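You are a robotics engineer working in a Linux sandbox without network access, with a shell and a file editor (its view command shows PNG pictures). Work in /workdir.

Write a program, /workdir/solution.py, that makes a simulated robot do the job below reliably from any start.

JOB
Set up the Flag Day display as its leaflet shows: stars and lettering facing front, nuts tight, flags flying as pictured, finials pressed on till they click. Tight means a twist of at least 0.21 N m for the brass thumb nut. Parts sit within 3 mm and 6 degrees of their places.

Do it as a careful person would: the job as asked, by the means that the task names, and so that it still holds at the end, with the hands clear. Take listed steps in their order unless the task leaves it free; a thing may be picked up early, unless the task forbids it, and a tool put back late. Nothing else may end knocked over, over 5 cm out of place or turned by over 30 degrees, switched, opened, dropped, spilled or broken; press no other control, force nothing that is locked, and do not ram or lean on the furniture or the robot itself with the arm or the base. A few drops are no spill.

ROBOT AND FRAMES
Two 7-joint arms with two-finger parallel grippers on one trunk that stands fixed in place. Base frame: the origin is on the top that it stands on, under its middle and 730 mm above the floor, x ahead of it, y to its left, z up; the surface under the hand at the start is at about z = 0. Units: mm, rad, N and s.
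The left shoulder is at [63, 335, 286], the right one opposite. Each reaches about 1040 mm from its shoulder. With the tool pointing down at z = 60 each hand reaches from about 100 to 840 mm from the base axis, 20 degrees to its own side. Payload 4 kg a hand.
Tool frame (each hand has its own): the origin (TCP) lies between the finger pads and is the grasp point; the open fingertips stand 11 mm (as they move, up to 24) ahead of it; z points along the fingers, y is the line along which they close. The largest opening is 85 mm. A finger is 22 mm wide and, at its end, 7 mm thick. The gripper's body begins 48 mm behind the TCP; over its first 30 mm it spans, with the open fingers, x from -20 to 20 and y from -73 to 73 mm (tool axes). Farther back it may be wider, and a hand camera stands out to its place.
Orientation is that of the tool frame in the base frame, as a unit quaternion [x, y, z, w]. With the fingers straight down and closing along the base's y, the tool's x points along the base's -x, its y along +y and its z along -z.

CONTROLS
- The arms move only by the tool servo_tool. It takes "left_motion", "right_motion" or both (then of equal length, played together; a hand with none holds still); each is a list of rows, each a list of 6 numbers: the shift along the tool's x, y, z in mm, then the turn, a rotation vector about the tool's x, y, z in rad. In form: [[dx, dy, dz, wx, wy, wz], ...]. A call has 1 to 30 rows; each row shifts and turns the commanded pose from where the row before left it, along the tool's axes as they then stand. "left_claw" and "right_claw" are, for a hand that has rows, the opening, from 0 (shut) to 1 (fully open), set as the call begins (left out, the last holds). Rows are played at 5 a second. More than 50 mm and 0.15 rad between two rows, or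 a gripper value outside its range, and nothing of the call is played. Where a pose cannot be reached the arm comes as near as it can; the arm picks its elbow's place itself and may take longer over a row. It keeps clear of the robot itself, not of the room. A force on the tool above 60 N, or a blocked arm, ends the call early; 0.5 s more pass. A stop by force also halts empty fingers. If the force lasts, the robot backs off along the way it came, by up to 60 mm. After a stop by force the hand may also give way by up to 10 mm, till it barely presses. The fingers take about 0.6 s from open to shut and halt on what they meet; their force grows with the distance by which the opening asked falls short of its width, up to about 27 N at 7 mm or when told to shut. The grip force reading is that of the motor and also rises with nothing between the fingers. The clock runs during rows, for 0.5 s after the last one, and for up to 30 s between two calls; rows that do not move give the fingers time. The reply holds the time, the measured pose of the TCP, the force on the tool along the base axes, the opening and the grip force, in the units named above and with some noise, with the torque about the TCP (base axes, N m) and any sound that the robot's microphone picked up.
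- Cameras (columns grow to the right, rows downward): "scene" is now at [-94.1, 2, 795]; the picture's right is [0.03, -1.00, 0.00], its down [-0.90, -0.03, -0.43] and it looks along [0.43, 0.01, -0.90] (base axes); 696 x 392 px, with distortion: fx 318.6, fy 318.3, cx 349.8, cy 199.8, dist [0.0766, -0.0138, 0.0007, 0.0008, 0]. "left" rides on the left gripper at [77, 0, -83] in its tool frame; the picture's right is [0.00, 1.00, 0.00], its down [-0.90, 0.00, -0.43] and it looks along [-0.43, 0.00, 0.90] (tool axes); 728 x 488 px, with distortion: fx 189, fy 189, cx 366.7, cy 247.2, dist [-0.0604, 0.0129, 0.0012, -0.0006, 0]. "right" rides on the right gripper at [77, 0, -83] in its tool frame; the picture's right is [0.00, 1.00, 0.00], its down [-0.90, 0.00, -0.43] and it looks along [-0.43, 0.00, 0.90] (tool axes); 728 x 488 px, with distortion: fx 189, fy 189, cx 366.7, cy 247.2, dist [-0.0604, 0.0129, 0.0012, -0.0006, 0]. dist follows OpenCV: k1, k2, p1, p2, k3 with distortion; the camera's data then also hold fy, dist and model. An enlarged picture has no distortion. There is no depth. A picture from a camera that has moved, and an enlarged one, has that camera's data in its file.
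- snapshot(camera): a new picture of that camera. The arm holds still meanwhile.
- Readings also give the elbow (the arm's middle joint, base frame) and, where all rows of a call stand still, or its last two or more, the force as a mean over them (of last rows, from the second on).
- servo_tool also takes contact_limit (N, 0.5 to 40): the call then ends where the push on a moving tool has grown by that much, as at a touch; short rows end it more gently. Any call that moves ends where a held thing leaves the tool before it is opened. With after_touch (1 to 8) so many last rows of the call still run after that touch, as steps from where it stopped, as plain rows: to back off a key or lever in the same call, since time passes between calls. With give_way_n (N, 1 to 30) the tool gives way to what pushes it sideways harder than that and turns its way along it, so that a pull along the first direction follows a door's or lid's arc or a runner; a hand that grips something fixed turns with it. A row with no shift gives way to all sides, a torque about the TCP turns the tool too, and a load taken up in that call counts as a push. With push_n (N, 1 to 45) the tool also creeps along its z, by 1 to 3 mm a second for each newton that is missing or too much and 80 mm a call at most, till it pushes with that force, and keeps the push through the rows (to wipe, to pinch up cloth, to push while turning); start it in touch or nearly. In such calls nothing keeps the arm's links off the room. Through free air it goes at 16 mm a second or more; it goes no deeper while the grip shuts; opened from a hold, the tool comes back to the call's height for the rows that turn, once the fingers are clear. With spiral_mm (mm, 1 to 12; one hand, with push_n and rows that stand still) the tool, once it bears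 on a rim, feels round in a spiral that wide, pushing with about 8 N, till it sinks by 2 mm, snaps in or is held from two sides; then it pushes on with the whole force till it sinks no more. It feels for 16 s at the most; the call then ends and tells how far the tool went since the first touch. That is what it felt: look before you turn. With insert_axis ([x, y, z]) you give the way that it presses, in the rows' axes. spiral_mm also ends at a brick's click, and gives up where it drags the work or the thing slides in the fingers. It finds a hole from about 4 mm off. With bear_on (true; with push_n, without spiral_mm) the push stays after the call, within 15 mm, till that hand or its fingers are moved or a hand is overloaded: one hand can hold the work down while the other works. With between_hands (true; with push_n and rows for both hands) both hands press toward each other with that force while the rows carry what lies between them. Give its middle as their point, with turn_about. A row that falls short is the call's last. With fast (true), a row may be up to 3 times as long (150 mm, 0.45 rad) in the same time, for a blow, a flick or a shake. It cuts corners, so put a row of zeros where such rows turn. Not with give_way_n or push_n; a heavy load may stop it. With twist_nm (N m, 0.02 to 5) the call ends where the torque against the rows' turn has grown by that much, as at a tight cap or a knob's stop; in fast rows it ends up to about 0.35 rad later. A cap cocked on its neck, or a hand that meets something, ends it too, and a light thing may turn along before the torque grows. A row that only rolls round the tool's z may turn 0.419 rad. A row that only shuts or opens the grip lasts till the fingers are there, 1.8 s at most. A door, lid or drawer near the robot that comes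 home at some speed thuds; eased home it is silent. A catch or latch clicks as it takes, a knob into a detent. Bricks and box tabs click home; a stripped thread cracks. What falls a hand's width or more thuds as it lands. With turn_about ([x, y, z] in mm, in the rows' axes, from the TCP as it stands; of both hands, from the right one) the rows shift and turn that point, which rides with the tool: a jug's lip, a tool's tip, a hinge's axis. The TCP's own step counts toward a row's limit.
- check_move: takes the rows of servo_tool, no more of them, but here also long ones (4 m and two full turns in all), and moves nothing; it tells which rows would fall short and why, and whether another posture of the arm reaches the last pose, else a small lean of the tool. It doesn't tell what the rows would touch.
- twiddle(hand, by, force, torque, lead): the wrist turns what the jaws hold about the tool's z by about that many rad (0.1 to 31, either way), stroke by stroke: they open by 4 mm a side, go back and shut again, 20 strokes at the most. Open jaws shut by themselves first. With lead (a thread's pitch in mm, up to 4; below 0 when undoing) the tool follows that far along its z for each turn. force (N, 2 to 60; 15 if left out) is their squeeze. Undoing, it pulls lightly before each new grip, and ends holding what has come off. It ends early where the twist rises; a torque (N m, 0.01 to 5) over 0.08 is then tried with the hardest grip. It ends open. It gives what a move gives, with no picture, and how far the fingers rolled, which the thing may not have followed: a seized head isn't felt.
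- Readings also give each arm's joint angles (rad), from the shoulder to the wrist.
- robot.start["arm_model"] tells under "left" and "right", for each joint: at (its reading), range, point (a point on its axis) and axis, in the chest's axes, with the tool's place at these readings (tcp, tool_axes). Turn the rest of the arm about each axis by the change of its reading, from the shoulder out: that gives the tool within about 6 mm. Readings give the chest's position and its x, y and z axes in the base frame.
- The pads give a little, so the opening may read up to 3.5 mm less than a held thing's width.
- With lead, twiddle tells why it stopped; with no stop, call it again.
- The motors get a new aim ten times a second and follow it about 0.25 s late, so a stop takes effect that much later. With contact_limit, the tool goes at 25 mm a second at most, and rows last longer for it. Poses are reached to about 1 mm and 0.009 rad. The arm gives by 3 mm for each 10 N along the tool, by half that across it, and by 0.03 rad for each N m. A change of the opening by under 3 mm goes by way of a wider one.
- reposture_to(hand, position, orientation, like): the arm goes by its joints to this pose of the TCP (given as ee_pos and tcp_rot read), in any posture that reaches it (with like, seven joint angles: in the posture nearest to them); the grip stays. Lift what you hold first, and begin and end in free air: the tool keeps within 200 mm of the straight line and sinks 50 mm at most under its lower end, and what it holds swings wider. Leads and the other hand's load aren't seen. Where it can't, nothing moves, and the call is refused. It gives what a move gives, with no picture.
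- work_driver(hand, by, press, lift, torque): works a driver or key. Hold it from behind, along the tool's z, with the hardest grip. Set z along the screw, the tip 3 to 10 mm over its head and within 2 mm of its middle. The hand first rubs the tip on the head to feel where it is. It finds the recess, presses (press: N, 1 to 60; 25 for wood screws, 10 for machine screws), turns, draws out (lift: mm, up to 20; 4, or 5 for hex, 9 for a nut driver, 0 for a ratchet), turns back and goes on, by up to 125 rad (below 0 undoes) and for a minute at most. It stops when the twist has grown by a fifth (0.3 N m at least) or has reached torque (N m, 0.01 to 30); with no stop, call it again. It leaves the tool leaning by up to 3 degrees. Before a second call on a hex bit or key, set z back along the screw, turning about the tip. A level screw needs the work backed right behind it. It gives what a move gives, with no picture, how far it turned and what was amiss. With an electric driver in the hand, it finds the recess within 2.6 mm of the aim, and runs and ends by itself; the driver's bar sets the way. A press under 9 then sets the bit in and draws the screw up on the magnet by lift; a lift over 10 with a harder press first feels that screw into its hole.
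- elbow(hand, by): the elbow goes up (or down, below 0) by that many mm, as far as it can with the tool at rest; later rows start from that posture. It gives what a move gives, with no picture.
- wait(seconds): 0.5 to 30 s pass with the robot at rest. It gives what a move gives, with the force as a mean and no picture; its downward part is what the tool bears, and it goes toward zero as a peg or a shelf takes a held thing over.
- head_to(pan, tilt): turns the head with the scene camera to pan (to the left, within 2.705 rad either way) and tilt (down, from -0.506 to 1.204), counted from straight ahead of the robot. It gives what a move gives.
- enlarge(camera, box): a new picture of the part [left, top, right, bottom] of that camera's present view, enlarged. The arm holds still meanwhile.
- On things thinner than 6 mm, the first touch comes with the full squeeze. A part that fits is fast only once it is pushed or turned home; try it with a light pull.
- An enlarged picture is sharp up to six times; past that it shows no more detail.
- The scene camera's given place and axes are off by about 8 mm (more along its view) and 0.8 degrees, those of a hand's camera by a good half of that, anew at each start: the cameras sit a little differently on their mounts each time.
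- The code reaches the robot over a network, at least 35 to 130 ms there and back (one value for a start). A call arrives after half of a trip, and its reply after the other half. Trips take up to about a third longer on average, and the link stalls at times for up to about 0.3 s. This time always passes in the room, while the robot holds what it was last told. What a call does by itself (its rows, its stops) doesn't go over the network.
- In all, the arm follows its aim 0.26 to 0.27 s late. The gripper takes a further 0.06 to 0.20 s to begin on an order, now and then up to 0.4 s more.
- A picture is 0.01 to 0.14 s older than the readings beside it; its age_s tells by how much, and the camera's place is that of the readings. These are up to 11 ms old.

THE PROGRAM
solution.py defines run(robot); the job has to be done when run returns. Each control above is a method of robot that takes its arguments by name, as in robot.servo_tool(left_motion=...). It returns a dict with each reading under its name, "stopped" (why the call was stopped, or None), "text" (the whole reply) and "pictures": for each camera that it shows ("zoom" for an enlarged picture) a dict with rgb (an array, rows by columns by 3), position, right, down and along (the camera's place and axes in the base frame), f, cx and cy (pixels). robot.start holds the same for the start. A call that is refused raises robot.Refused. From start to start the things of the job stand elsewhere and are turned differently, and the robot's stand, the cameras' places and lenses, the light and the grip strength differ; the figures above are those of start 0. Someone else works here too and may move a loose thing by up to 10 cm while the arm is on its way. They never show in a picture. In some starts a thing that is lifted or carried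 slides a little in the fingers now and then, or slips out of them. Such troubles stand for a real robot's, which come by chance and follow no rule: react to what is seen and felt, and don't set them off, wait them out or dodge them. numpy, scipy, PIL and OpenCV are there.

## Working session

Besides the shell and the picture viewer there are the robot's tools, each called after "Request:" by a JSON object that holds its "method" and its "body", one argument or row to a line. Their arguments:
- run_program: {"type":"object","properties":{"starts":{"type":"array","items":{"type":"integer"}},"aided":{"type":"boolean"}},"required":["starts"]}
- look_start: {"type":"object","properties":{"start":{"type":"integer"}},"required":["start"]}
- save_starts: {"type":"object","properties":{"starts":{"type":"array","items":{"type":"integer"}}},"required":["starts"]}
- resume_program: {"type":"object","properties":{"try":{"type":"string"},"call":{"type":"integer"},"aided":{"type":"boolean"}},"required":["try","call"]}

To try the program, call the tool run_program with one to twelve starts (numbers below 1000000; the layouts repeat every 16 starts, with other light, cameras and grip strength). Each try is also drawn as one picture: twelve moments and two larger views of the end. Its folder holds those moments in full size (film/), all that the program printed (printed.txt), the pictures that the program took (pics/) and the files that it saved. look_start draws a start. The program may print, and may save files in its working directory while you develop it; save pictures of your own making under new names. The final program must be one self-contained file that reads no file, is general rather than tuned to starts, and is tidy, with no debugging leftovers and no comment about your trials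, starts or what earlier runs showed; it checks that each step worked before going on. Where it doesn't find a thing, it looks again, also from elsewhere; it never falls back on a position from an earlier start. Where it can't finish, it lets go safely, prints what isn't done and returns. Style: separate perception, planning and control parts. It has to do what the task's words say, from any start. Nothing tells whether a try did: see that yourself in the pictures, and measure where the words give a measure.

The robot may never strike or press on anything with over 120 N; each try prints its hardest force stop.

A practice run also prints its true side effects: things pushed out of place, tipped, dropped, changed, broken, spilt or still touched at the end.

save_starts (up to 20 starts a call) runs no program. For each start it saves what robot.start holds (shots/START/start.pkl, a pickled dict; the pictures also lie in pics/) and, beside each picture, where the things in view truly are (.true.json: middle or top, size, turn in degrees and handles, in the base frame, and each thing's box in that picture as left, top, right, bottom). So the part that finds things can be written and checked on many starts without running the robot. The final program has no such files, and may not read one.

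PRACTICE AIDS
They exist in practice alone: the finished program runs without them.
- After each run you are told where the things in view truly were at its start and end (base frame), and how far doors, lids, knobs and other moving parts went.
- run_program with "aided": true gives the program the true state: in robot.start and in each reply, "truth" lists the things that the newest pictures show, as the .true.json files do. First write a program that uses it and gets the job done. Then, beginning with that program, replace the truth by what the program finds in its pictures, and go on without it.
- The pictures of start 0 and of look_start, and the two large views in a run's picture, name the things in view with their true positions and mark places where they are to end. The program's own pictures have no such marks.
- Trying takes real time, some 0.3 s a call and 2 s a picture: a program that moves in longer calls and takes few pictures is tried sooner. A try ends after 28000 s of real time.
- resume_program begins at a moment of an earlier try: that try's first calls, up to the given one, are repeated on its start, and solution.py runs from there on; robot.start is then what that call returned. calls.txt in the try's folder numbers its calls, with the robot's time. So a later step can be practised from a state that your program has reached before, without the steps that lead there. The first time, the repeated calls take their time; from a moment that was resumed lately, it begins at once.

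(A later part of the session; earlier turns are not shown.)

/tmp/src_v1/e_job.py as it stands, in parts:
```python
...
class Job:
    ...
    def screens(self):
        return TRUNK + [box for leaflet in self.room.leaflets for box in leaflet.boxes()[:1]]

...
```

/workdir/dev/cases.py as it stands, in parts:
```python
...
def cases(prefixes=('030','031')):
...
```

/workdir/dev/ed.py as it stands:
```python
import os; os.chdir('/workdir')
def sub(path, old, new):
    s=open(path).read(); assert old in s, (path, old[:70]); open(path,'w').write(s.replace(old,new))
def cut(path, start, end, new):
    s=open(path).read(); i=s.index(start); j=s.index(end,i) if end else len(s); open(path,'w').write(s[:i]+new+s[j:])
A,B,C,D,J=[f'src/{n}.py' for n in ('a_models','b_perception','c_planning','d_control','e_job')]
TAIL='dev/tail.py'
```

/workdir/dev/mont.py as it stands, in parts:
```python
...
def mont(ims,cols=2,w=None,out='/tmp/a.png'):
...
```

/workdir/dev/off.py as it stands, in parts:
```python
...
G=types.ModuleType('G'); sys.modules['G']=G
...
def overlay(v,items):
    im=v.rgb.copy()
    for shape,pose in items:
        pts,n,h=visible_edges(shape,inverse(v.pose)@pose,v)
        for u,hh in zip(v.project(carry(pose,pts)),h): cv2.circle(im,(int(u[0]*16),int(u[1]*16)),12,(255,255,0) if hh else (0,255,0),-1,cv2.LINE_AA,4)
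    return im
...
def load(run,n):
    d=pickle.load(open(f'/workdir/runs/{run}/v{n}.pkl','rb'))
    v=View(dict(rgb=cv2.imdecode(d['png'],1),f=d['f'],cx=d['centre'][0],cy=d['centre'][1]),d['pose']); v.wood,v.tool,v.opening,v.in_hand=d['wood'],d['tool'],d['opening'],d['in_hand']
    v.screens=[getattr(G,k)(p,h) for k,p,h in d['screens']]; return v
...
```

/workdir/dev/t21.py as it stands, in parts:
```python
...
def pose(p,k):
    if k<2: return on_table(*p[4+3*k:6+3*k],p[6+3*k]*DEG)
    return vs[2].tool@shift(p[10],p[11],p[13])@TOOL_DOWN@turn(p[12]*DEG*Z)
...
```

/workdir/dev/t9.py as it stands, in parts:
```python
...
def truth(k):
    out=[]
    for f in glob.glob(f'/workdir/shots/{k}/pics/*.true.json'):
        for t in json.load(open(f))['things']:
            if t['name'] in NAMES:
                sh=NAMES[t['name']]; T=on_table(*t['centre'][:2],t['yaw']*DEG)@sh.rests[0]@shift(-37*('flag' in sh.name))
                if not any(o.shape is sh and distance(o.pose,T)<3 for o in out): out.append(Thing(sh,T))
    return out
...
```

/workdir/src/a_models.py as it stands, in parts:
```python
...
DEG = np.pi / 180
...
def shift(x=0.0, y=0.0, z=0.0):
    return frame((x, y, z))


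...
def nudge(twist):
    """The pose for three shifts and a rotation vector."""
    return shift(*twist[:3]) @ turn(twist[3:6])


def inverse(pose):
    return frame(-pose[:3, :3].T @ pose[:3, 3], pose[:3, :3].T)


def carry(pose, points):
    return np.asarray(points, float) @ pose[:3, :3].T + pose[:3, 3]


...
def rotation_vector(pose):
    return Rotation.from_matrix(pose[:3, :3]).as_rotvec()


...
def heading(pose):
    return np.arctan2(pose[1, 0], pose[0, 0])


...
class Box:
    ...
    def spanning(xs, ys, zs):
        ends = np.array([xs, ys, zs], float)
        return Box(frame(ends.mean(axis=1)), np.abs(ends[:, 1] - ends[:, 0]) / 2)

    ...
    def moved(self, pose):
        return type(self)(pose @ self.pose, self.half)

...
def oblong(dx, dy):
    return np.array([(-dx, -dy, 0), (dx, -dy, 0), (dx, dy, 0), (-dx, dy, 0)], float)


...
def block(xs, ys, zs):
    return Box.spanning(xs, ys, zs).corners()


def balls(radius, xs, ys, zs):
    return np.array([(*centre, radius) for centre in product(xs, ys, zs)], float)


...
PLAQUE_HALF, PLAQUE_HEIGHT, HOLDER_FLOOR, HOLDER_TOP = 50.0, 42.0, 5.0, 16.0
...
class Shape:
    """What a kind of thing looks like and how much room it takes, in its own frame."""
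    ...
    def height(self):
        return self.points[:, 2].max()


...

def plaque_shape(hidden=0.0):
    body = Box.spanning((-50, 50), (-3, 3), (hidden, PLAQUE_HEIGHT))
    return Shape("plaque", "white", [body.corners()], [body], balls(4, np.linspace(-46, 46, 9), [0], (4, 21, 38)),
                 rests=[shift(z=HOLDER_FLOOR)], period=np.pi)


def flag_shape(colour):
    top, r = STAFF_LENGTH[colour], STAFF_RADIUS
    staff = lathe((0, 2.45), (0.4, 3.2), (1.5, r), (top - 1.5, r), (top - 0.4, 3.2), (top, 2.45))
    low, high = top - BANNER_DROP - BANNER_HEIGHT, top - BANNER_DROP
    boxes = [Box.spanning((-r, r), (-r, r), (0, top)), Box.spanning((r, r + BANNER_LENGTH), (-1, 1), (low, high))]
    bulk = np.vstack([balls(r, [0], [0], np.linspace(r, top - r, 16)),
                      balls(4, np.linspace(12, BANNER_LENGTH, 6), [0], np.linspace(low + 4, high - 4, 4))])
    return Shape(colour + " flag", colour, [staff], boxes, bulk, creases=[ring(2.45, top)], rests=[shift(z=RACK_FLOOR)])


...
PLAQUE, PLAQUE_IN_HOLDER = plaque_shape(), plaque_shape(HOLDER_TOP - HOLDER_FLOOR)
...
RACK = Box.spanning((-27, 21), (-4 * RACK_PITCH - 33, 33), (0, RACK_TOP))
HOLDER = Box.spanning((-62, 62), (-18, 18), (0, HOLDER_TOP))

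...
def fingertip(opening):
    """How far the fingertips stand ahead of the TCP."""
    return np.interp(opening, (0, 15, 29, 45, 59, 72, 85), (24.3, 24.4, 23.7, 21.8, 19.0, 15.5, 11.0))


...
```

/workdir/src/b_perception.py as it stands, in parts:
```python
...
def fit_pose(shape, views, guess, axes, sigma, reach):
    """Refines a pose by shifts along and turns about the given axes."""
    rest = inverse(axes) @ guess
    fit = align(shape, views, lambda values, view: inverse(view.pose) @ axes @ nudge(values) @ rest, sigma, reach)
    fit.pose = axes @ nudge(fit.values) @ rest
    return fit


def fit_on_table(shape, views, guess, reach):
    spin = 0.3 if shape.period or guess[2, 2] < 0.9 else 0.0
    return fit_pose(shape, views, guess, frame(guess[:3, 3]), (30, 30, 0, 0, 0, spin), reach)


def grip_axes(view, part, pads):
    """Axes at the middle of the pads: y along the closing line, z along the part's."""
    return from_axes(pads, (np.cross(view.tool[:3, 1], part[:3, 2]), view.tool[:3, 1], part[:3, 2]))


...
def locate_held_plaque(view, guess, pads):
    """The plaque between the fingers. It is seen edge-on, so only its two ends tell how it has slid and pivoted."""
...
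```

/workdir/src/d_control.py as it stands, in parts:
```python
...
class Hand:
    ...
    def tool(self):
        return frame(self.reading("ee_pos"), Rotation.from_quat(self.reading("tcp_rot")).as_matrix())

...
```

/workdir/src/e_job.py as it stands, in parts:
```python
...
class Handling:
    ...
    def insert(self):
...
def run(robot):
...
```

View /tmp/a.png

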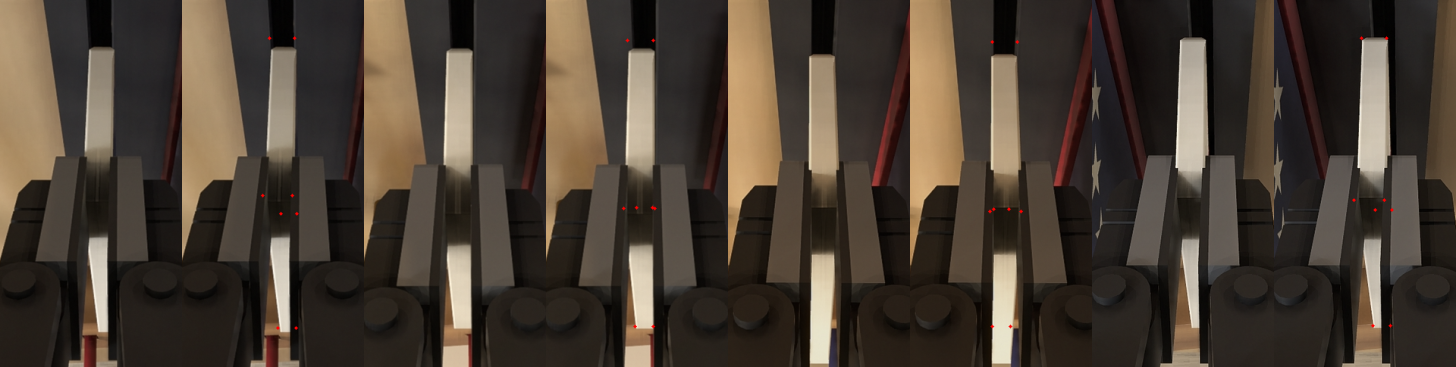

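```bash
cd /workdir/dev && cat > t45.py <<'EOF'
from cases import *
allc=cases(('030','031','032','034','035'))
def bev(c,hidden=0.0):
    lo=hidden if hidden else c
    pts=np.vstack([block((-50,50),(-3+c,3-c),(lo,42-c)),block((-50+c,50-c),(-3,3),(lo,42-c)),block((-50+c,50-c),(-3+c,3-c),(hidden,42))])
    return replace(PLAQUE,pieces=[pts])
pairs=[]
for i,c in enumerate(allc):
    if c.kind=='pick' and c.step.shape is PLAQUE and i+1<len(allc) and allc[i+1].kind=='in hand' and allc[i+1].k==0: pairs.append((c,allc[i+1]))
data=[(p,h,load(p.run,p.n),load(h.run,h.n)) for p,h in pairs]
for c in (0.01,0.6,1.0,1.4):
    S,H=bev(c),bev(c,11.0); rows=[]
    for p,h,vp,vh in data:
        old=fit_on_table(PLAQUE_IN_HOLDER,[vp],p.pose,8); new=fit_on_table(H,[vp],p.pose,8)
        d=inverse(old.pose)@new.pose; sg=-np.sign(carry(inverse(new.pose),vp.eye)[0])
        g=vh.tool@vh.in_hand@shift(d[0,3]); pads=carry(vh.tool,(fingertip(6)-8)*Z); ax=grip_axes(vh,g,pads)
        f=fit_pose(S,[vh],g,ax,(0,0.7,4,0.01,0.1,0.005),5); e=inverse(g)@f.pose
        f2=fit_pose(S,[vh],g,ax,(4,0.7,0,0.01,0.0,0.005),5); e2=inverse(g)@f2.pose
        rows.append((sg*d[0,3],new.support,e[2,3],sg*rotation_vector(e)[1]/DEG,f.support,sg*e2[0,3],f2.support))
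    rows=np.array(rows); print(c,len(rows),'med',np.median(rows,0),'mad',np.median(np.abs(rows-np.median(rows,0)),0))
    if c==1.0:
        for (p,*_),r in zip(data,rows): print('  ',p.name[:10],r)
EOF
python3 t45.py
```

```text
0.01 34 med [0.   0.95 1.94 0.99 0.81 2.98 0.8 ] mad [0.   0.02 0.38 0.51 0.05 0.61 0.05]
0.6 34 med [0.01 0.95 1.61 0.44 0.82 2.47 0.81] mad [0.01 0.02 0.5  0.66 0.04 0.38 0.04]
1.0 34 med [0.03 0.94 1.42 0.15 0.83 2.02 0.8 ] mad [0.02 0.02 0.33 0.35 0.03 0.36 0.04]
   30/1:179 p [-0.01  0.93  1.67  0.22  0.88  2.21  0.86]
   30/2:176 p [-0.01  0.91  1.21  0.17  0.83  1.75  0.8 ]
   30/4:179 p [ 0.    0.94 -0.79 -1.77  0.83 -1.5   0.76]
   30/5:247 p [ 0.03  0.95  1.93 -0.98  0.89  2.12  0.99]
   31/11:196  [ 0.03  0.98 -0.19 -0.87  0.66 -0.52  0.63]
   31/35:194  [0.03 0.93 1.46 0.47 0.84 2.16 0.82]
   31/6:216 p [ 0.07  0.88 -0.56 -0.97  0.82 -0.99  0.77]
   31/6:342 p [ 0.01  0.88  2.27 -5.5   0.7   0.87  0.76]
   31/6:370 p [ 0.75  0.92 -1.68 -2.25  0.85 -0.71  0.85]
   31/6:390 p [ 0.37  0.97 -1.36 -3.35  0.8  -0.14  0.78]
   31/6:412 p [-0.02  0.93  1.25  0.06  0.87  0.09  0.84]
   32/10:178  [0.04 0.95 1.62 0.38 0.87 2.09 0.8 ]
   32/12:182  [0.05 0.97 1.77 0.41 0.64 2.41 0.62]
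   32/8:235 p [-0.82  0.96  1.6   0.31  0.82  2.05  0.79]
   32/9:177 p [0.03 0.92 1.4  0.14 0.85 1.93 0.84]
   34/14:208  [0.02 0.96 1.23 0.59 0.7  1.88 0.64]
   34/2:238 p [ 0.02  0.92  0.69 -0.05  0.59  2.77  0.6 ]
   34/7:214 p [ 0.07  0.95  0.07 -0.11  0.88  0.08  0.86]
   35/101:182 [0.02 0.97 1.67 0.24 0.85 2.03 0.84]
   35/102:230 [-0.02  0.9   1.98  0.35  0.84  2.71  0.83]
   35/103:241 [0.01 0.95 1.35 0.53 0.83 2.04 0.87]
   35/104:194 [ 0.04  0.97 -0.69  3.42  0.85  0.18  0.8 ]
   35/104:260 [-0.11  0.95  4.66 -5.39  0.79  4.1   0.7 ]
   35/105:192 [0.02 0.89 1.51 0.02 0.83 2.01 0.76]
   35/106:183 [0.03 0.87 1.43 0.69 0.81 2.14 0.83]
   35/106:249 [ 0.57  0.94  3.96 -5.16  0.78  3.12  0.77]
   35/107:231 [ 0.07  0.95 -0.67 -1.28  0.87 -1.29  0.87]
   35/108:238 [0.03 0.97 1.72 0.43 0.85 2.35 0.81]
   35/109:181 [0.02 0.92 1.27 0.3  0.85 1.79 0.74]
   35/110:185 [0.03 0.98 1.48 0.41 0.85 2.25 0.82]
   35/111:198 [ 0.08  0.86  0.65 -7.21  0.73 -1.58  0.76]
   35/112:237 [0.05 0.96 1.43 0.45 0.7  1.97 0.71]
   35/112:303 [0.02 0.96 1.4  0.81 0.79 2.13 0.81]
   35/112:375 [ 0.21  0.92  4.06 -2.96  0.78  4.21  0.75]
1.4 34 med [ 0.03  0.93  1.15 -0.2   0.81  1.48  0.8 ] mad [0.02 0.02 0.41 0.37 0.04 0.57 0.04]
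```

```bash
cd /workdir/dev && cat > t46.py <<'EOF'
from cases import *
from t9 import truth
allc=cases(('030','031','032','034','035')); seen=set(); ims=[]
for p in allc:
    if p.kind=='pick' and p.step.shape is PLAQUE and p.run not in seen:
        seen.add(p.run); k=int(p.run.split('start')[1])%16
        t=[t for t in truth(k) if t.shape is PLAQUE]
        if not t: continue
        t=t[0].pose; v=load(p.run,p.n); f=fit_on_table(PLAQUE_IN_HOLDER,[v],p.pose,8)
        print(p.name[:10],'guess',(inverse(t)@p.pose)[:3,3],'fit',(inverse(t)@f.pose)[:3,3],'sd',f.spread[:2],'eye',carry(inverse(t),v.eye).round(0),'yaw %.0f'%(heading(t)/DEG))
        if len(ims)<4 and k in(1,4,11,2): ims.append(overlay(v,[(PLAQUE_IN_HOLDER,t)])[:,200:530])
mont(ims,4)
EOF
python3 t46.py
```

```text
30/1:179 p guess [0.25 0.34 0.  ] fit [-1.69  0.13  0.  ] sd [0.02 0.11] eye [-160.   -4.  147.] yaw -95
30/2:176 p guess [ 0.14 -0.77  0.  ] fit [-1.37 -0.52  0.  ] sd [0.03 0.1 ] eye [-154.   -2.  136.] yaw -98
30/4:179 p guess [-0.49 -0.45  0.  ] fit [-1.36 -0.73  0.  ] sd [0.03 0.11] eye [158.   4. 146.] yaw -96
30/5:247 p guess [ 0.17 -0.    0.  ] fit [-1.24 -0.01  0.  ] sd [0.04 0.1 ] eye [-156.   -7.  142.] yaw -71
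31/11:196  guess [ 0.16 -0.42  0.  ] fit [-1.4  -0.65  0.  ] sd [0.03 0.12] eye [160.   2. 147.] yaw -90
31/15:222  guess [ 0.28 -0.58  0.  ] fit [-1.09 -0.06  0.  ] sd [0.03 0.1 ] eye [147.   2. 134.] yaw -96
31/35:194  guess [-0.26 -0.55  0.  ] fit [-1.73  0.49  0.  ] sd [0.02 0.1 ] eye [-154.   -3.  135.] yaw -90
31/6:216 p guess [-0.61 -0.18  0.  ] fit [-2.48  0.16  0.  ] sd [0.03 0.12] eye [157.   0. 147.] yaw -95
32/10:178  guess [ 0.72 -0.14  0.  ] fit [-1.69  0.8   0.  ] sd [0.03 0.1 ] eye [-150.    2.  145.] yaw -79
32/12:182  guess [ 0.4  -0.41  0.  ] fit [-1.25 -0.27  0.  ] sd [0.03 0.1 ] eye [-163.    3.  150.] yaw -82
32/8:235 p guess [-0.53  0.3   0.  ] fit [-2.18  0.11  0.  ] sd [0.05 0.09] eye [-153.    3.  145.] yaw -66
32/9:177 p guess [0.02 0.24 0.  ] fit [-1.43  0.39  0.  ] sd [0.03 0.11] eye [-166.   -5.  149.] yaw -85
34/14:208  guess [ 0.12 -0.53  0.  ] fit [-1.02  0.07  0.  ] sd [0.03 0.11] eye [-164.   -5.  148.] yaw -81
34/2:213 p guess [-0.24 -0.57  0.  ] fit [-1.72 -0.47  0.  ] sd [0.03 0.1 ] eye [-155.   -2.  136.] yaw -98
34/7:198 p guess [ 0.09 -0.04  0.  ] fit [ 0.02 -0.08  0.  ] sd [0.02 0.1 ] eye [-156.   -6.  139.] yaw -94
35/101:182 guess [-0.68 -1.2   0.  ] fit [-2.69  0.21  0.  ] sd [0.04 0.1 ] eye [-161.    4.  150.] yaw -71
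35/102:230 guess [-1.37 -0.36  0.  ] fit [-1.33  0.74  0.  ] sd [0.03 0.11] eye [-167.    0.  150.] yaw -95
35/103:241 guess [ 0.29 -0.23  0.  ] fit [-1.75 -0.05  0.  ] sd [0.03 0.11] eye [-159.    2.  142.] yaw -94
35/104:194 guess [-0.13 -0.6   0.  ] fit [-2.21 -0.09  0.  ] sd [0.05 0.09] eye [-152.    0.  143.] yaw -66
35/105:192 guess [-0.78 -0.67  0.  ] fit [-2.46  0.02  0.  ] sd [0.03 0.12] eye [-161.   -2.  145.] yaw -85
35/106:183 guess [-0.47  0.02  0.  ] fit [-2.16  0.1   0.  ] sd [0.03 0.1 ] eye [-155.   -0.  140.] yaw -79
35/107:231 guess [ 0.15 -0.45  0.  ] fit [-0.52 -1.19  0.  ] sd [0.03 0.1 ] eye [163.  -6. 149.] yaw -90
35/108:238 guess [0.71 0.05 0.  ] fit [-1.25 -0.17  0.  ] sd [0.03 0.1 ] eye [-162.    1.  148.] yaw -82
35/109:181 guess [-0.16 -1.03  0.  ] fit [-1.49 -0.61  0.  ] sd [0.03 0.12] eye [-168.   -3.  150.] yaw -101
35/110:185 guess [0.4 0.5 0. ] fit [-1.73  0.44  0.  ] sd [0.03 0.11] eye [-154.   -0.  136.] yaw -81
35/111:198 guess [-0.04  0.34  0.  ] fit [-0.64  0.32  0.  ] sd [0.03 0.11] eye [153.   4. 142.] yaw -96
35/112:237 guess [-0.79 -0.54  0.  ] fit [-2.24  0.2   0.  ] sd [0.03 0.1 ] eye [-156.   -2.  142.] yaw -79
```

View /tmp/a.png

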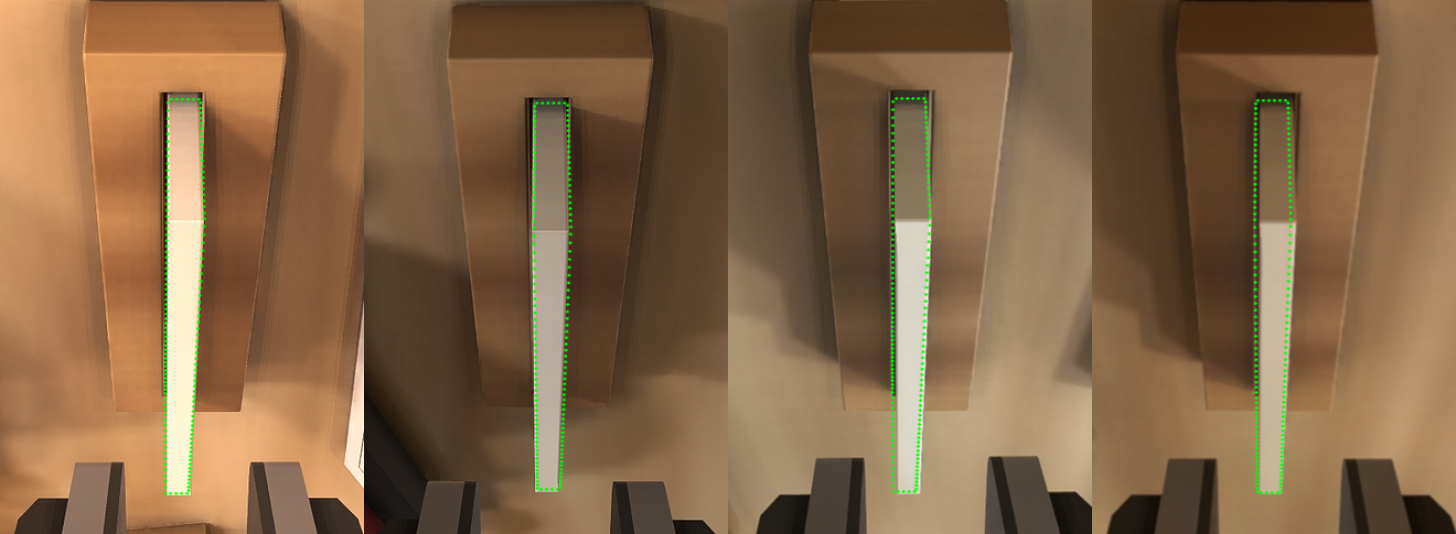

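```bash
cd /workdir/dev && cat > t45.py <<'EOF'
from cases import *
from t9 import truth
allc=cases(('030','031','032','034','035'))
def bev(c):
    pts=np.vstack([block((-50,50),(-3,3),(c,42-c)),block((-50+c,50-c),(-3,3),(0,42))])
    return replace(PLAQUE,pieces=[pts])
pairs=[]; seen=set()
for i,c in enumerate(allc):
    if c.kind=='pick' and c.step.shape is PLAQUE and i+1<len(allc) and allc[i+1].kind=='in hand' and allc[i+1].k==0 and c.run not in seen: pairs.append((c,allc[i+1])); seen.add(c.run)
data=[]
H=replace(PLAQUE_IN_HOLDER,creases=[oblong(50,3)+42*Z])
for p,h in pairs:
    vp,vh=load(p.run,p.n),load(h.run,h.n); t=[t for t in truth(int(p.run.split('start')[1])%16) if t.shape is PLAQUE][0].pose
    old=fit_on_table(PLAQUE_IN_HOLDER,[vp],p.pose,8)
    vp.screens.append(Box.spanning((-62,62),(-18,18),(0,19)).moved(p.pose@shift(z=-5)))
    new=fit_on_table(H,[vp],p.pose,8); far=fit_on_table(H,[vp],p.pose@shift(4,2),8)
    print(p.name[:9],(inverse(t)@new.pose)[:2,3],(inverse(t)@far.pose)[:2,3],'%.2f'%new.support,end=' | ')
    data.append((p,h,vh,(inverse(old.pose)@new.pose)[0,3]))
print()
for c in (0.01,0.6,1.0,1.4):
    S=bev(c); rows=[]
    for p,h,vh,d in data:
        g=vh.tool@vh.in_hand@shift(d); pads=carry(vh.tool,(fingertip(6)-8)*Z); ax=grip_axes(vh,g,pads); sg=-np.sign(carry(inverse(g),vh.eye)[0])
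        f=fit_pose(S,[vh],g,ax,(0,0.7,4,0.01,0.1,0.005),5); e=inverse(g)@f.pose
        rows.append((e[2,3],sg*rotation_vector(e)[1]/DEG,f.support))
    rows=np.array(rows); print(c,len(rows),'med',np.median(rows,0),'mad',np.median(np.abs(rows-np.median(rows,0)),0))
    if c==1.0: print(rows.T)
EOF
python3 t45.py
```

```text
30/1:179  [-0.33  0.16] [-0.33  0.16] 0.88 | 30/2:176  [ 0.1  -0.52] [ 0.1  -0.52] 0.92 | 30/4:179  [-0.16 -0.72] [-0.16 -0.72] 0.92 | 30/5:247  [0.29 0.03] [0.29 0.03] 0.96 | 31/11:196 [-0.18 -0.66] [-0.18 -0.66] 1.00 | 31/35:194 [-0.36  0.53] [-0.36  0.53] 0.92 | 31/6:216  [-1.62  0.15] [-1.62  0.15] 0.87 | 32/10:178 [-0.18  0.79] [-0.18  0.79] 0.96 | 32/12:182 [ 0.28 -0.34] [ 0.28 -0.34] 0.99 | 32/8:235  [-1.71  0.11] [-1.71  0.11] 1.00 | 32/9:177  [-0.12  0.48] [-0.11  0.48] 0.95 | 34/14:208 [0.53 0.14] [0.52 0.14] 1.00 | 34/2:238  [-1.21 -0.81] [-1.21 -0.81] 0.96 | 34/7:214  [1.34 0.13] [1.34 0.13] 0.93 | 35/101:18 [-1.38  0.21] [-1.39  0.21] 0.97 | 35/102:23 [0.27 0.74] [0.27 0.74] 0.92 | 35/103:24 [-0.27 -0.06] [-0.27 -0.06] 1.00 | 35/104:19 [-0.79 -0.1 ] [-0.79 -0.1 ] 1.00 | 35/105:19 [-1.11  0.02] [-1.11  0.02] 0.90 | 35/106:18 [-0.67  0.1 ] [-0.67  0.1 ] 0.93 | 35/107:23 [ 0.72 -1.16] [ 0.71 -1.16] 0.89 | 35/108:23 [ 0.22 -0.17] [ 0.22 -0.17] 0.97 | 35/109:18 [-0.04 -0.55] [-0.04 -0.55] 0.89 | 35/110:18 [-0.31  0.46] [-0.32  0.46] 0.99 | 35/111:19 [0.75 0.33] [0.76 0.33] 0.84 | 35/112:23 [-0.94  0.24] [-0.94  0.24] 0.92 | 
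0.01 26 med [1.17 0.54 0.82] mad [0.2  0.17 0.03]
0.6 26 med [0.85 0.02 0.82] mad [0.2  0.17 0.03]
1.0 26 med [ 0.61 -0.34  0.83] mad [0.17 0.19 0.03]
[[  0.77   0.34   0.06   0.89   0.68   0.68   0.1    0.59   0.78   0.71   0.43   0.25   0.17   0.45   0.74   0.93   0.44  -1.67   0.66   0.5    0.24   0.79   0.42   0.65   2.67   0.63]
 [ -0.44  -0.47  -1.18  -1.42  -0.32  -0.15  -0.53  -0.39  -0.33  -0.35   0.13  -0.12  -0.02  -0.35  -0.43  -0.37  -0.1    2.83  -0.55  -0.01  -0.82  -0.24  -0.2   -0.21 -10.4   -0.15]
 [  0.89   0.81   0.8    0.88   0.61   0.84   0.82   0.89   0.62   0.83   0.86   0.79   0.59   0.87   0.84   0.83   0.83   0.85   0.77   0.83   0.88   0.84   0.68   0.84   0.73   0.67]]
1.4 26 med [ 0.36 -0.73  0.83] mad [0.15 0.17 0.03]
```

```bash
cd /workdir/runs && for s in 102 103 104 106 111 112; do echo == $s; sed -n "/^\* plan plaque/,/^\* plan white/p" 035_start$s/log.txt | grep "^\* \(enter\|drawn\|in hand\|inspect\|SETB\|setb\|MISP\)" | cut -c1-90 | sed 's/fit.*//' | head -22; done; sed -n "/^\* plan plaque/,/^\* plan white/p" 035_start102/log.txt | grep -v enlar | sed -n 16,40p | cut -c1-160
```

```text
== 102
* in hand <-0.73 0.23 2.41 | -0.42 1.10 -0.28> 
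* enter [0.0, 0.0] <-0.02 0.01 6.24 | -0.02 -0.03 0.10>
* drawn <-2.50 -0.20 10.01 | 0.04 -6.11 0.12>
* drawn <-3.13 -0.15 4.42 | 0.01 -1.19 0.09>
* setback while seating: the plaque does not settle in its slot
* in hand <-0.22 -0.13 0.10 | -0.20 0.06 -0.09> 
* enter [0.0, 0.0] <-1.31 0.03 6.04 | 0.06 0.46 -0.08>
* drawn <-2.42 -0.85 11.05 | 0.02 -5.64 -0.18>
* drawn <-2.91 -0.51 3.02 | -0.13 0.23 -0.06>
* inspect plaque <203.83 18.46 5.80 | 0.00 0.00 -87.06> 
== 103
* in hand <-1.35 0.26 2.09 | 0.31 1.49 0.05> 
* enter [0.0, 0.0] <-0.15 0.48 5.17 | -0.13 -0.06 0.04>
* drawn <-3.20 0.40 11.13 | -0.09 -6.24 -0.04>
* drawn <-3.24 0.33 4.10 | -0.25 -0.59 0.05>
* setback while seating: the plaque does not settle in its slot
* in hand <-0.15 -0.10 0.07 | -0.32 -0.01 -0.22> 
* enter [0.0, 0.0] <1.20 1.47 15.22 | 0.15 -0.15 0.25>
* enter [-0.6, -0.74] <-1.47 0.44 7.07 | -0.06 -0.27 0.12>
* drawn <3.72 0.80 10.96 | -0.31 -6.21 0.06>
* drawn <-2.47 0.47 8.02 | -0.36 -3.46 0.03>
* setback while seating: the plaque does not settle in its slot
* in hand <0.55 -0.30 0.49 | -0.16 -0.75 -0.06> 
* enter [0.0, 0.0] <-0.62 -0.21 5.69 | -0.16 -0.17 0.16>
* drawn <-1.73 0.70 11.52 | -0.09 -6.24 0.18>
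* drawn <-2.10 -0.08 4.20 | 0.11 -0.61 0.21>
* setback while seating: the plaque does not settle in its slot
* in hand <0.03 0.63 -0.32 | 0.74 -0.62 0.29> 
* enter [0.0, 0.0] <-1.37 0.39 6.38 | 0.22 0.03 0.27>
* drawn <-1.18 -0.28 12.24 | 0.09 -6.31 0.16>
* drawn <-0.73 -0.33 2.83 | 0.21 -0.28 0.06>
* inspect plaque <303.95 -362.22 5.80 | 0.00 0.00 -99.72> 
== 104
* in hand <-3.65 -0.04 0.17 | 0.21 4.49 -0.08> 
* enter [0.0, 0.0] <0.59 0.11 6.46 | 0.08 -0.22 -0.06>
* drawn <-3.76 -0.09 11.43 | 0.04 -6.48 -0.16>
* drawn <-3.96 -0.08 4.55 | 0.19 -0.84 0.08>
* setback while seating: the plaque does not settle in its slot
* in hand <-0.08 -0.06 0.14 | -0.07 0.12 -0.07> 
* enter [0.0, 0.0] <1.20 -0.40 7.59 | 0.34 0.23 -0.09>
* drawn <-4.77 0.40 12.52 | 0.25 -6.18 -0.03>
* drawn <-4.83 0.16 4.09 | 0.29 -0.03 0.03>
* setback while seating: the plaque does not settle in its slot
* in hand <-0.50 -0.34 0.45 | -0.05 0.38 -0.11> 
* enter [0.0, 0.0] <-1.12 0.27 5.58 | 0.10 -0.06 -0.12>
* drawn <-4.24 -0.47 9.92 | 0.12 -6.27 -0.12>
* drawn <-4.34 -0.41 7.57 | 0.12 -3.75 -0.02>
* setback while seating: the plaque does not settle in its slot
* in hand <-0.07 0.08 -0.20 | -0.18 -0.14 -0.02> 
* enter [0.0, 0.0] <0.29 -0.31 7.18 | -0.04 0.03 0.06>
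* drawn <-2.46 -0.45 9.89 | -0.10 -5.87 -0.04>
* drawn <-4.30 -0.04 5.28 | 0.01 -1.00 0.11>
* setback while seating: the plaque does not settle in its slot
* SETBACK the plaque cannot be seated
* in hand <-0.07 -0.09 0.50 | 0.04 -0.26 0.08> 
== 106
* in hand <-1.64 0.25 2.28 | 0.33 1.77 0.12> 
* enter [0.0, 0.0] <-0.63 0.12 5.03 | 0.16 0.23 0.01>
* drawn <-2.86 0.39 10.31 | 0.08 -6.20 -0.01>
* drawn <-3.20 0.20 4.63 | 0.18 -1.18 0.08>
* setback while seating: the plaque does not settle in its slot
* in hand <0.01 -0.06 0.22 | -0.10 0.34 -0.08> 
* enter [0.0, 0.0] <0.79 -0.16 6.78 | 0.11 -0.20 0.04>
* drawn <-3.59 0.15 12.91 | 0.11 -6.20 0.04>
* drawn <-3.34 0.16 4.37 | 0.18 -0.08 -0.04>
* setback while seating: the plaque does not settle in its slot
* in hand <-0.07 -0.14 0.17 | -0.04 0.12 -0.03> 
* enter [0.0, 0.0] <-0.19 -0.14 6.68 | -0.05 -0.16 0.17>
* drawn <-3.74 0.43 11.38 | -0.19 -6.18 0.06>
* drawn <-3.87 0.68 5.74 | -0.08 -1.65 0.06>
* setback while seating: the plaque does not settle in its slot
* in hand <0.07 -0.13 -0.40 | -0.07 -0.50 -0.03> 
* enter [0.0, 0.0] <0.99 0.57 5.70 | 0.10 -0.17 -0.05>
* drawn <-3.55 0.21 11.09 | 0.11 -6.32 -0.05>
* drawn <-4.17 0.43 4.29 | 0.07 -0.86 0.18>
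* setback while seating: the plaque does not settle in its slot
* SETBACK the plaque cannot be seated
* in hand <-0.36 0.12 0.36 | -0.37 0.26 -0.09> 
== 111
* in hand <0.28 -0.40 -0.24 | -0.58 -0.13 0.06> 
* enter [0.0, 0.0] <-0.16 -0.05 4.98 | -0.13 0.12 0.11>
* drawn <-0.53 -0.35 9.41 | -0.04 6.04 0.09>
* drawn <-0.18 0.28 1.18 | -0.10 0.12 0.14>
* inspect plaque <258.54 -33.69 5.80 | 0.00 0.00 -88.36> 
* MISPLACED <1.15 0.23 4.55 | 0.41 3.16 0.01>
* SETBACK the plaque sits askew
* SETBACK the part for the plaque is not where it was
* SETBACK the part for the plaque cannot be got at
* SETBACK the part for the plaque cannot be got at
* SETBACK the part for the plaque cannot be got at
* SETBACK the part for the plaque cannot be got at
== 112
* in hand <-1.33 -0.21 2.24 | -0.75 1.47 0.09> 
* enter [0.0, 0.0] <-0.13 0.40 5.62 | -0.16 0.05 0.22>
* drawn <-3.39 -0.39 10.59 | -0.29 -6.15 0.10>
* drawn <-3.50 0.23 4.67 | 0.13 -1.23 0.07>
* setback while seating: the plaque does not settle in its slot
* in hand <-0.26 0.28 0.13 | 0.25 0.07 -0.09> 
* enter [0.0, 0.0] <-0.26 0.11 4.94 | 0.09 0.42 -0.02>
* drawn <-3.24 -0.03 10.23 | 0.15 -5.90 -0.10>
* drawn <-3.58 -0.11 4.18 | 0.39 -0.57 0.01>
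* setback while seating: the plaque does not settle in its slot
* in hand <0.03 0.20 -0.09 | 0.35 -0.10 0.01> 
* enter [0.0, 0.0] <-0.19 0.28 6.85 | -0.22 -0.19 -0.16>
* drawn <-3.51 -0.20 11.03 | -0.20 -6.19 -0.16>
* drawn <-3.50 0.12 4.30 | -0.25 -0.80 0.01>
* setback while seating: the plaque does not settle in its slot
* in hand <-0.25 0.18 0.07 | 0.06 0.07 -0.00> 
* enter [0.0, 0.0] <-0.08 0.07 5.68 | -0.09 0.09 0.22>
* drawn <-3.48 -0.12 10.80 | 0.02 -6.15 0.16>
* drawn <-3.41 0.07 4.10 | -0.08 -0.44 0.41>
* setback while seating: the plaque does not settle in its slot
* SETBACK the plaque cannot be seated
* in hand <-0.17 0.04 0.13 | -0.05 0.02 0.04> 
240 servo {lim: 4.0} 2r[-0.11 -0.0 0.68] r t567 p[200.9 66.7 61.8] F[0.4 -0.4 0.2] w6.1 g29 
241 servo {lim: 2.5} 15r[8.32 0.06 -6.3] r t570 p[200.4 75.3 61.7] F[-0.2 -1.3 -0.5] w6.1 g29  row 15 (right) TOUCH
* drawn <-2.50 -0.20 10.01 | 0.04 -6.11 0.12>
242 servo {lim: 4.0} 8r[-2.75 -0.06 6.38] r t572 p[200.6 72.0 60.6] F[-0.8 -1.9 1.0] w6.1 g28  row 7 (right) TOUCH
243 servo {lim: 2.5} 5r[2.24 0.01 -1.44] r t573 p[200.7 71.8 60.7] F[0.1 -1.4 -0.4] w6.1 g28  row 2 (right) TOUCH
* drawn <-3.13 -0.15 4.42 | 0.01 -1.19 0.09>
* setback while seating: the plaque does not settle in its slot
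244 servo {lim: 10.0} 7r[-14.88 0.2 -23.22] r t575 p[200.7 71.9 88.4] F[0.0 -0.3 0.4] w6.1 g29 
245 servo  2r[-4.08 -0.71 -0.33] r t576 p[200.0 68.0 90.7] F[-1.1 -1.1 0.4] w6.1 g29 
* in hand <-0.22 -0.13 0.10 | -0.20 0.06 -0.09> fit[sup 0.92/0.71 n 128 v [-0.18  0.01 -0.26] mr [-0.5 -2.9 -0.2] sd [0.38 0.04 0.32]] @o025
* base [1.05, 0.91, 0.0] fit[sup 0.99/0.94 n 161 v [0.94 0.91 0.  ] mr [0.  0.  2.9] sd [0.02 0.06 0.  ]] @o026
# checkpoint 247
248 servo {lim: 4.0} 5r[9.4 0.49 14.79] r t579 p[201.1 68.8 72.3] F[-0.3 0.1 -0.8] w6.1 g29 
249 servo {lim: 3.0} 16r[4.92 -0.1 8.13] r t583 p[201.1 68.3 63.2] F[-0.2 -0.5 0.4] w6.1 g28 
* enter [0.0, 0.0] <-1.31 0.03 6.04 | 0.06 0.46 -0.08>
250 servo {lim: 4.0} 2r[-0.07 0.01 0.73] r t584 p[201.0 67.0 62.0] F[0.3 -0.3 -0.3] w6.1 g28 
251 servo {lim: 2.5} 15r[8.83 0.08 -6.69] r t587 p[200.0 75.2 63.0] F[0.5 -1.8 -0.3] w6.1 g28  row 14 (right) TOUCH
* drawn <-2.42 -0.85 11.05 | 0.02 -5.64 -0.18>
252 servo {lim: 4.0} 8r[-2.76 -0.08 6.33] r t589 p[200.8 70.1 60.7] F[1.2 0.0 3.0] w6.1 g29 
253 servo {lim: 2.5} 5r[2.66 0.02 -1.61] r t591 p[200.6 70.7 60.4] F[1.0 -1.7 1.0] w6.1 g29  row 4 (right) TOUCH
* drawn <-2.91 -0.51 3.02 | -0.13 0.23 -0.06>
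254 servo {claw: 0.13} 2r0 r t592 p[200.5 70.7 59.4] F[-0.5 -0.3 0.8] w10.8 g0 
255 servo  6r[-28.46 0.59 -47.06] r t594 p[200.3 69.9 115.0] F[0.5 0.4 -0.1] w10.8 g0 
* inspect plaque <203.83 18.46 5.80 | 0.00 0.00 -87.06> fit[sup 0.95/0.93 n 87 v [ 1.93  0.2  -1.82] mr [-19.3 -61.5   0. ] sd [1.67 0.16 1.04]] @o027
# checkpoint 256
```

```bash
cd /workdir && cat > /tmp/e2.py <<'EOF'
import sys; sys.path.insert(0,'/workdir/dev')
from ed import *
cut(A,'def plaque_shape','def flag_shape','''def plaque_shape(hidden=0.0):
    """The plaque, or what shows of it above that height. Its corners are a little rounded."""
    body = Box.spanning((-PLAQUE_HALF, PLAQUE_HALF), (-3, 3), (hidden, PLAQUE_HEIGHT))
    outline = np.vstack([block((-PLAQUE_HALF + x, PLAQUE_HALF - x), (-3, 3), (hidden + z, PLAQUE_HEIGHT)) for x, z in ((0, 1), (1, 0))])
    return Shape("plaque", "white", [outline], [body], balls(4, np.linspace(-46, 46, 9), [0], (4, 21, 38)),
                 creases=[oblong(PLAQUE_HALF, 3) + PLAQUE_HEIGHT * Z], rests=[shift(z=HOLDER_FLOOR)], period=np.pi)


''')
sub(A,'HOLDER = Box.spanning((-62, 62), (-18, 18), (0, HOLDER_TOP))','HOLDER = Box.spanning((-62, 62), (-18, 18), (0, HOLDER_TOP + 3))')
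EOF
python3 /tmp/e2.py; cd dev; cat > t47.py <<'EOF'
from cases import *
allc=cases(('030','031','032','034','035'))
seen=set(); NC=replace(PLAQUE,creases=[]); P0=PLAQUE; rows=[]
for i,p in enumerate(allc):
    if p.kind=='pick' and p.step.shape is PLAQUE and i+1<len(allc) and allc[i+1].kind=='in hand' and p.run not in seen:
        seen.add(p.run); h=allc[i+1]; vp,vh=load(p.run,p.n),load(h.run,h.n)
        old=fit_on_table(replace(PLAQUE_IN_HOLDER,creases=[],pieces=[block((-50,50),(-3,3),(11,42))]),[vp],p.pose,8)
        vp.screens.append(HOLDER.moved(p.pose@shift(z=-5))); new=fit_on_table(PLAQUE_IN_HOLDER,[vp],p.pose,8)
        g=vh.tool@vh.in_hand@shift((inverse(old.pose)@new.pose)[0,3]); pads=carry(vh.tool,(fingertip(6)-8)*Z); ax=grip_axes(vh,g,pads); s=p.name[:9]+' %.2f'%new.support
        for S in (NC,P0):
            G.PLAQUE=S; f=locate_held_plaque(vh,g,pads); e=inverse(g)@f.pose; errs=[]
            for z,q in ((6,0),(-6,0),(0,0.1),(0,-0.1),(6,0.08),(6,-0.08),(-9,0.11),(-9,-0.11)):
                r=locate_held_plaque(vh,ax@nudge((0,0,z,0,q,0))@inverse(ax)@f.pose,pads)
                errs.append(np.linalg.norm(carry(r.pose,P0.points)-carry(f.pose,P0.points),axis=1).max())
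            s+=' | x%5.1f z%5.1f p%5.1f s%.2f bad%d'%(e[0,3],e[2,3],rotation_vector(e)[1]/DEG,f.support,sum(np.array(errs)>3))
        print(s)
G.PLAQUE=P0
print('inspect')
for c in allc:
    if c.kind=='inspect' and c.step.shape is PLAQUE:
        v=load(c.run,c.n); f=fit_pose(PLAQUE,[v],c.pose,c.pose,(0.5,0.3,6,0.02,0.08,0),6); print(c.name[:9],'z%5.1f p%5.1f s%.2f'%(f.values[2],f.values[4]/DEG,f.support),end=' | ')
EOF
python3 t47.py
```

```text
30/1:179  0.88 | x -0.3 z  0.9 p -0.0 s0.88 bad4 | x  0.1 z  0.8 p -0.1 s0.79 bad3
30/2:176  0.92 | x -0.3 z  0.5 p -0.1 s0.81 bad4 | x -0.3 z  0.5 p -0.1 s0.81 bad4
30/4:179  0.92 | x -0.5 z  0.1 p  0.8 s0.79 bad3 | x  0.0 z  0.5 p  0.3 s0.82 bad1
30/5:247  0.96 | x -0.7 z  0.7 p  0.4 s0.85 bad3 | x -0.2 z  0.6 p  0.1 s0.86 bad5
31/11:196 1.00 | x -0.2 z  0.6 p  0.2 s0.61 bad4 | x -0.1 z  0.6 p  0.1 s0.61 bad4
31/35:194 0.92 | x -0.4 z  1.2 p  0.7 s0.77 bad4 | x -0.1 z  0.6 p  0.1 s0.82 bad5
31/6:216  0.87 | x -0.1 z  0.1 p  0.2 s0.79 bad4 | x  0.4 z  0.4 p -0.1 s0.80 bad1
32/10:178 0.95 | x -0.4 z  0.8 p  0.1 s0.85 bad1 | x -0.2 z  0.7 p -0.0 s0.85 bad2
32/12:182 1.00 | x -0.3 z  0.9 p  0.1 s0.63 bad4 | x -0.0 z  0.8 p -0.1 s0.64 bad6
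32/8:235  1.00 | x  0.2 z  0.6 p -0.2 s0.82 bad2 | x  0.5 z  0.4 p -0.3 s0.83 bad3
32/9:177  0.95 | x -0.3 z  0.7 p  0.8 s0.87 bad3 | x -0.3 z  0.4 p  0.3 s0.84 bad3
34/14:208 1.00 | x -0.1 z  0.2 p  0.1 s0.78 bad4 | x -0.2 z  0.3 p  0.2 s0.77 bad5
34/2:238  0.96 | x -5.3 z  6.7 p  7.0 s0.82 bad2 | x -5.3 z  6.7 p  7.0 s0.82 bad2
34/7:214  0.93 | x -0.1 z  0.5 p -0.0 s0.85 bad7 | x  0.2 z  0.4 p -0.2 s0.87 bad5
35/101:18 0.97 | x -0.3 z  0.9 p  0.1 s0.85 bad3 | x  0.0 z  0.7 p -0.2 s0.86 bad4
35/102:23 0.91 | x  0.1 z  0.9 p -0.2 s0.83 bad2 | x  0.0 z  0.9 p -0.1 s0.84 bad2
35/103:24 1.00 | x -0.3 z  0.5 p  0.2 s0.85 bad1 | x -0.1 z  0.4 p  0.1 s0.86 bad2
35/104:19 1.00 | x -2.7 z -1.4 p  3.2 s0.84 bad3 | x -2.1 z -1.7 p  3.0 s0.84 bad2
35/105:19 0.90 | x  0.0 z  0.7 p -0.2 s0.83 bad3 | x  0.2 z  0.7 p -0.3 s0.83 bad4
35/106:18 0.93 | x -0.5 z  0.7 p  0.4 s0.82 bad3 | x -0.1 z  0.4 p  0.1 s0.82 bad4
35/107:23 0.90 | x  0.1 z  0.4 p  0.4 s0.88 bad4 | x  0.1 z  0.4 p  0.3 s0.88 bad4
35/108:23 0.97 | x -0.4 z  0.9 p  0.1 s0.84 bad3 | x  0.1 z  0.7 p -0.1 s0.83 bad2
35/109:18 0.90 | x -0.1 z  0.4 p  0.0 s0.70 bad3 | x -0.0 z  0.4 p -0.0 s0.66 bad2
35/110:18 0.99 | x -0.3 z  0.8 p  0.1 s0.85 bad2 | x -0.2 z  0.7 p  0.1 s0.84 bad1
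35/111:19 0.83 | x -0.1 z -0.1 p  0.1 s0.77 bad5 | x  0.1 z -0.0 p  0.0 s0.77 bad5
35/112:23 0.91 | x -0.2 z  0.6 p  0.1 s0.69 bad3 | x  0.1 z  0.5 p -0.1 s0.69 bad3
inspect
30/1:195  z  0.7 p -0.4 s1.00 | 30/2:193  z  0.9 p -0.3 s0.99 | 30/4:196  z  0.4 p  0.5 s1.00 | 30/5:264  z  0.5 p -0.3 s0.97 | 31/11:212 z  0.2 p  0.5 s1.00 | 31/35:211 z -0.1 p -0.4 s1.00 | 32/10:195 z  0.4 p -0.4 s1.00 | 32/12:203 z  0.9 p -0.1 s1.00 | 32/8:252  z -0.2 p -0.4 s1.00 | 32/9:194  z  0.4 p -0.2 s1.00 | 34/14:225 z  0.6 p -0.2 s0.98 | 34/2:259  z  4.4 p -4.1 s0.59 | 34/7:231  z -0.1 p -0.4 s0.99 | 35/102:25 z  0.7 p -0.1 s0.97 | 35/103:29 z  0.3 p -0.1 s0.90 | 35/104:28 z  0.4 p -0.3 s0.99 | 35/105:21 z  0.2 p -0.6 s1.00 | 35/106:27 z -0.0 p -0.3 s1.00 | 35/107:24 z  0.1 p  0.7 s1.00 | 35/108:28 z  0.5 p -0.3 s1.00 | 35/109:19 z  0.6 p -0.1 s0.98 | 35/110:21 z  0.2 p -0.3 s1.00 | 35/111:21 z  4.1 p  2.9 s0.95 | 35/112:39 z  0.4 p -0.3 s0.99 | 
```

```bash
cd /workdir/dev && cat > t48.py <<'EOF'
from cases import *
allc=cases(('034','035')); ims=[]
for c in allc:
    if c.kind=='inspect' and c.step.shape is PLAQUE and c.name.startswith(('34/2','35/111','35/110')):
        v=load(c.run,c.n); f=fit_pose(PLAQUE,[v],c.pose,c.pose,(0.5,0.3,6,0.02,0.08,0),6); ims.append(overlay(v,[(PLAQUE,f.pose)])[:,250:480])
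    if c.kind=='in hand' and c.step.shape is PLAQUE and c.k==0 and c.name.startswith(('34/2','35/111','35/110')):
        v=load(c.run,c.n); ims.append(cv2.convertScaleAbs(v.rgb[:,250:480],alpha=1.5))
mont(ims,6)
EOF
python3 t48.py
```

```text
(no output)
```

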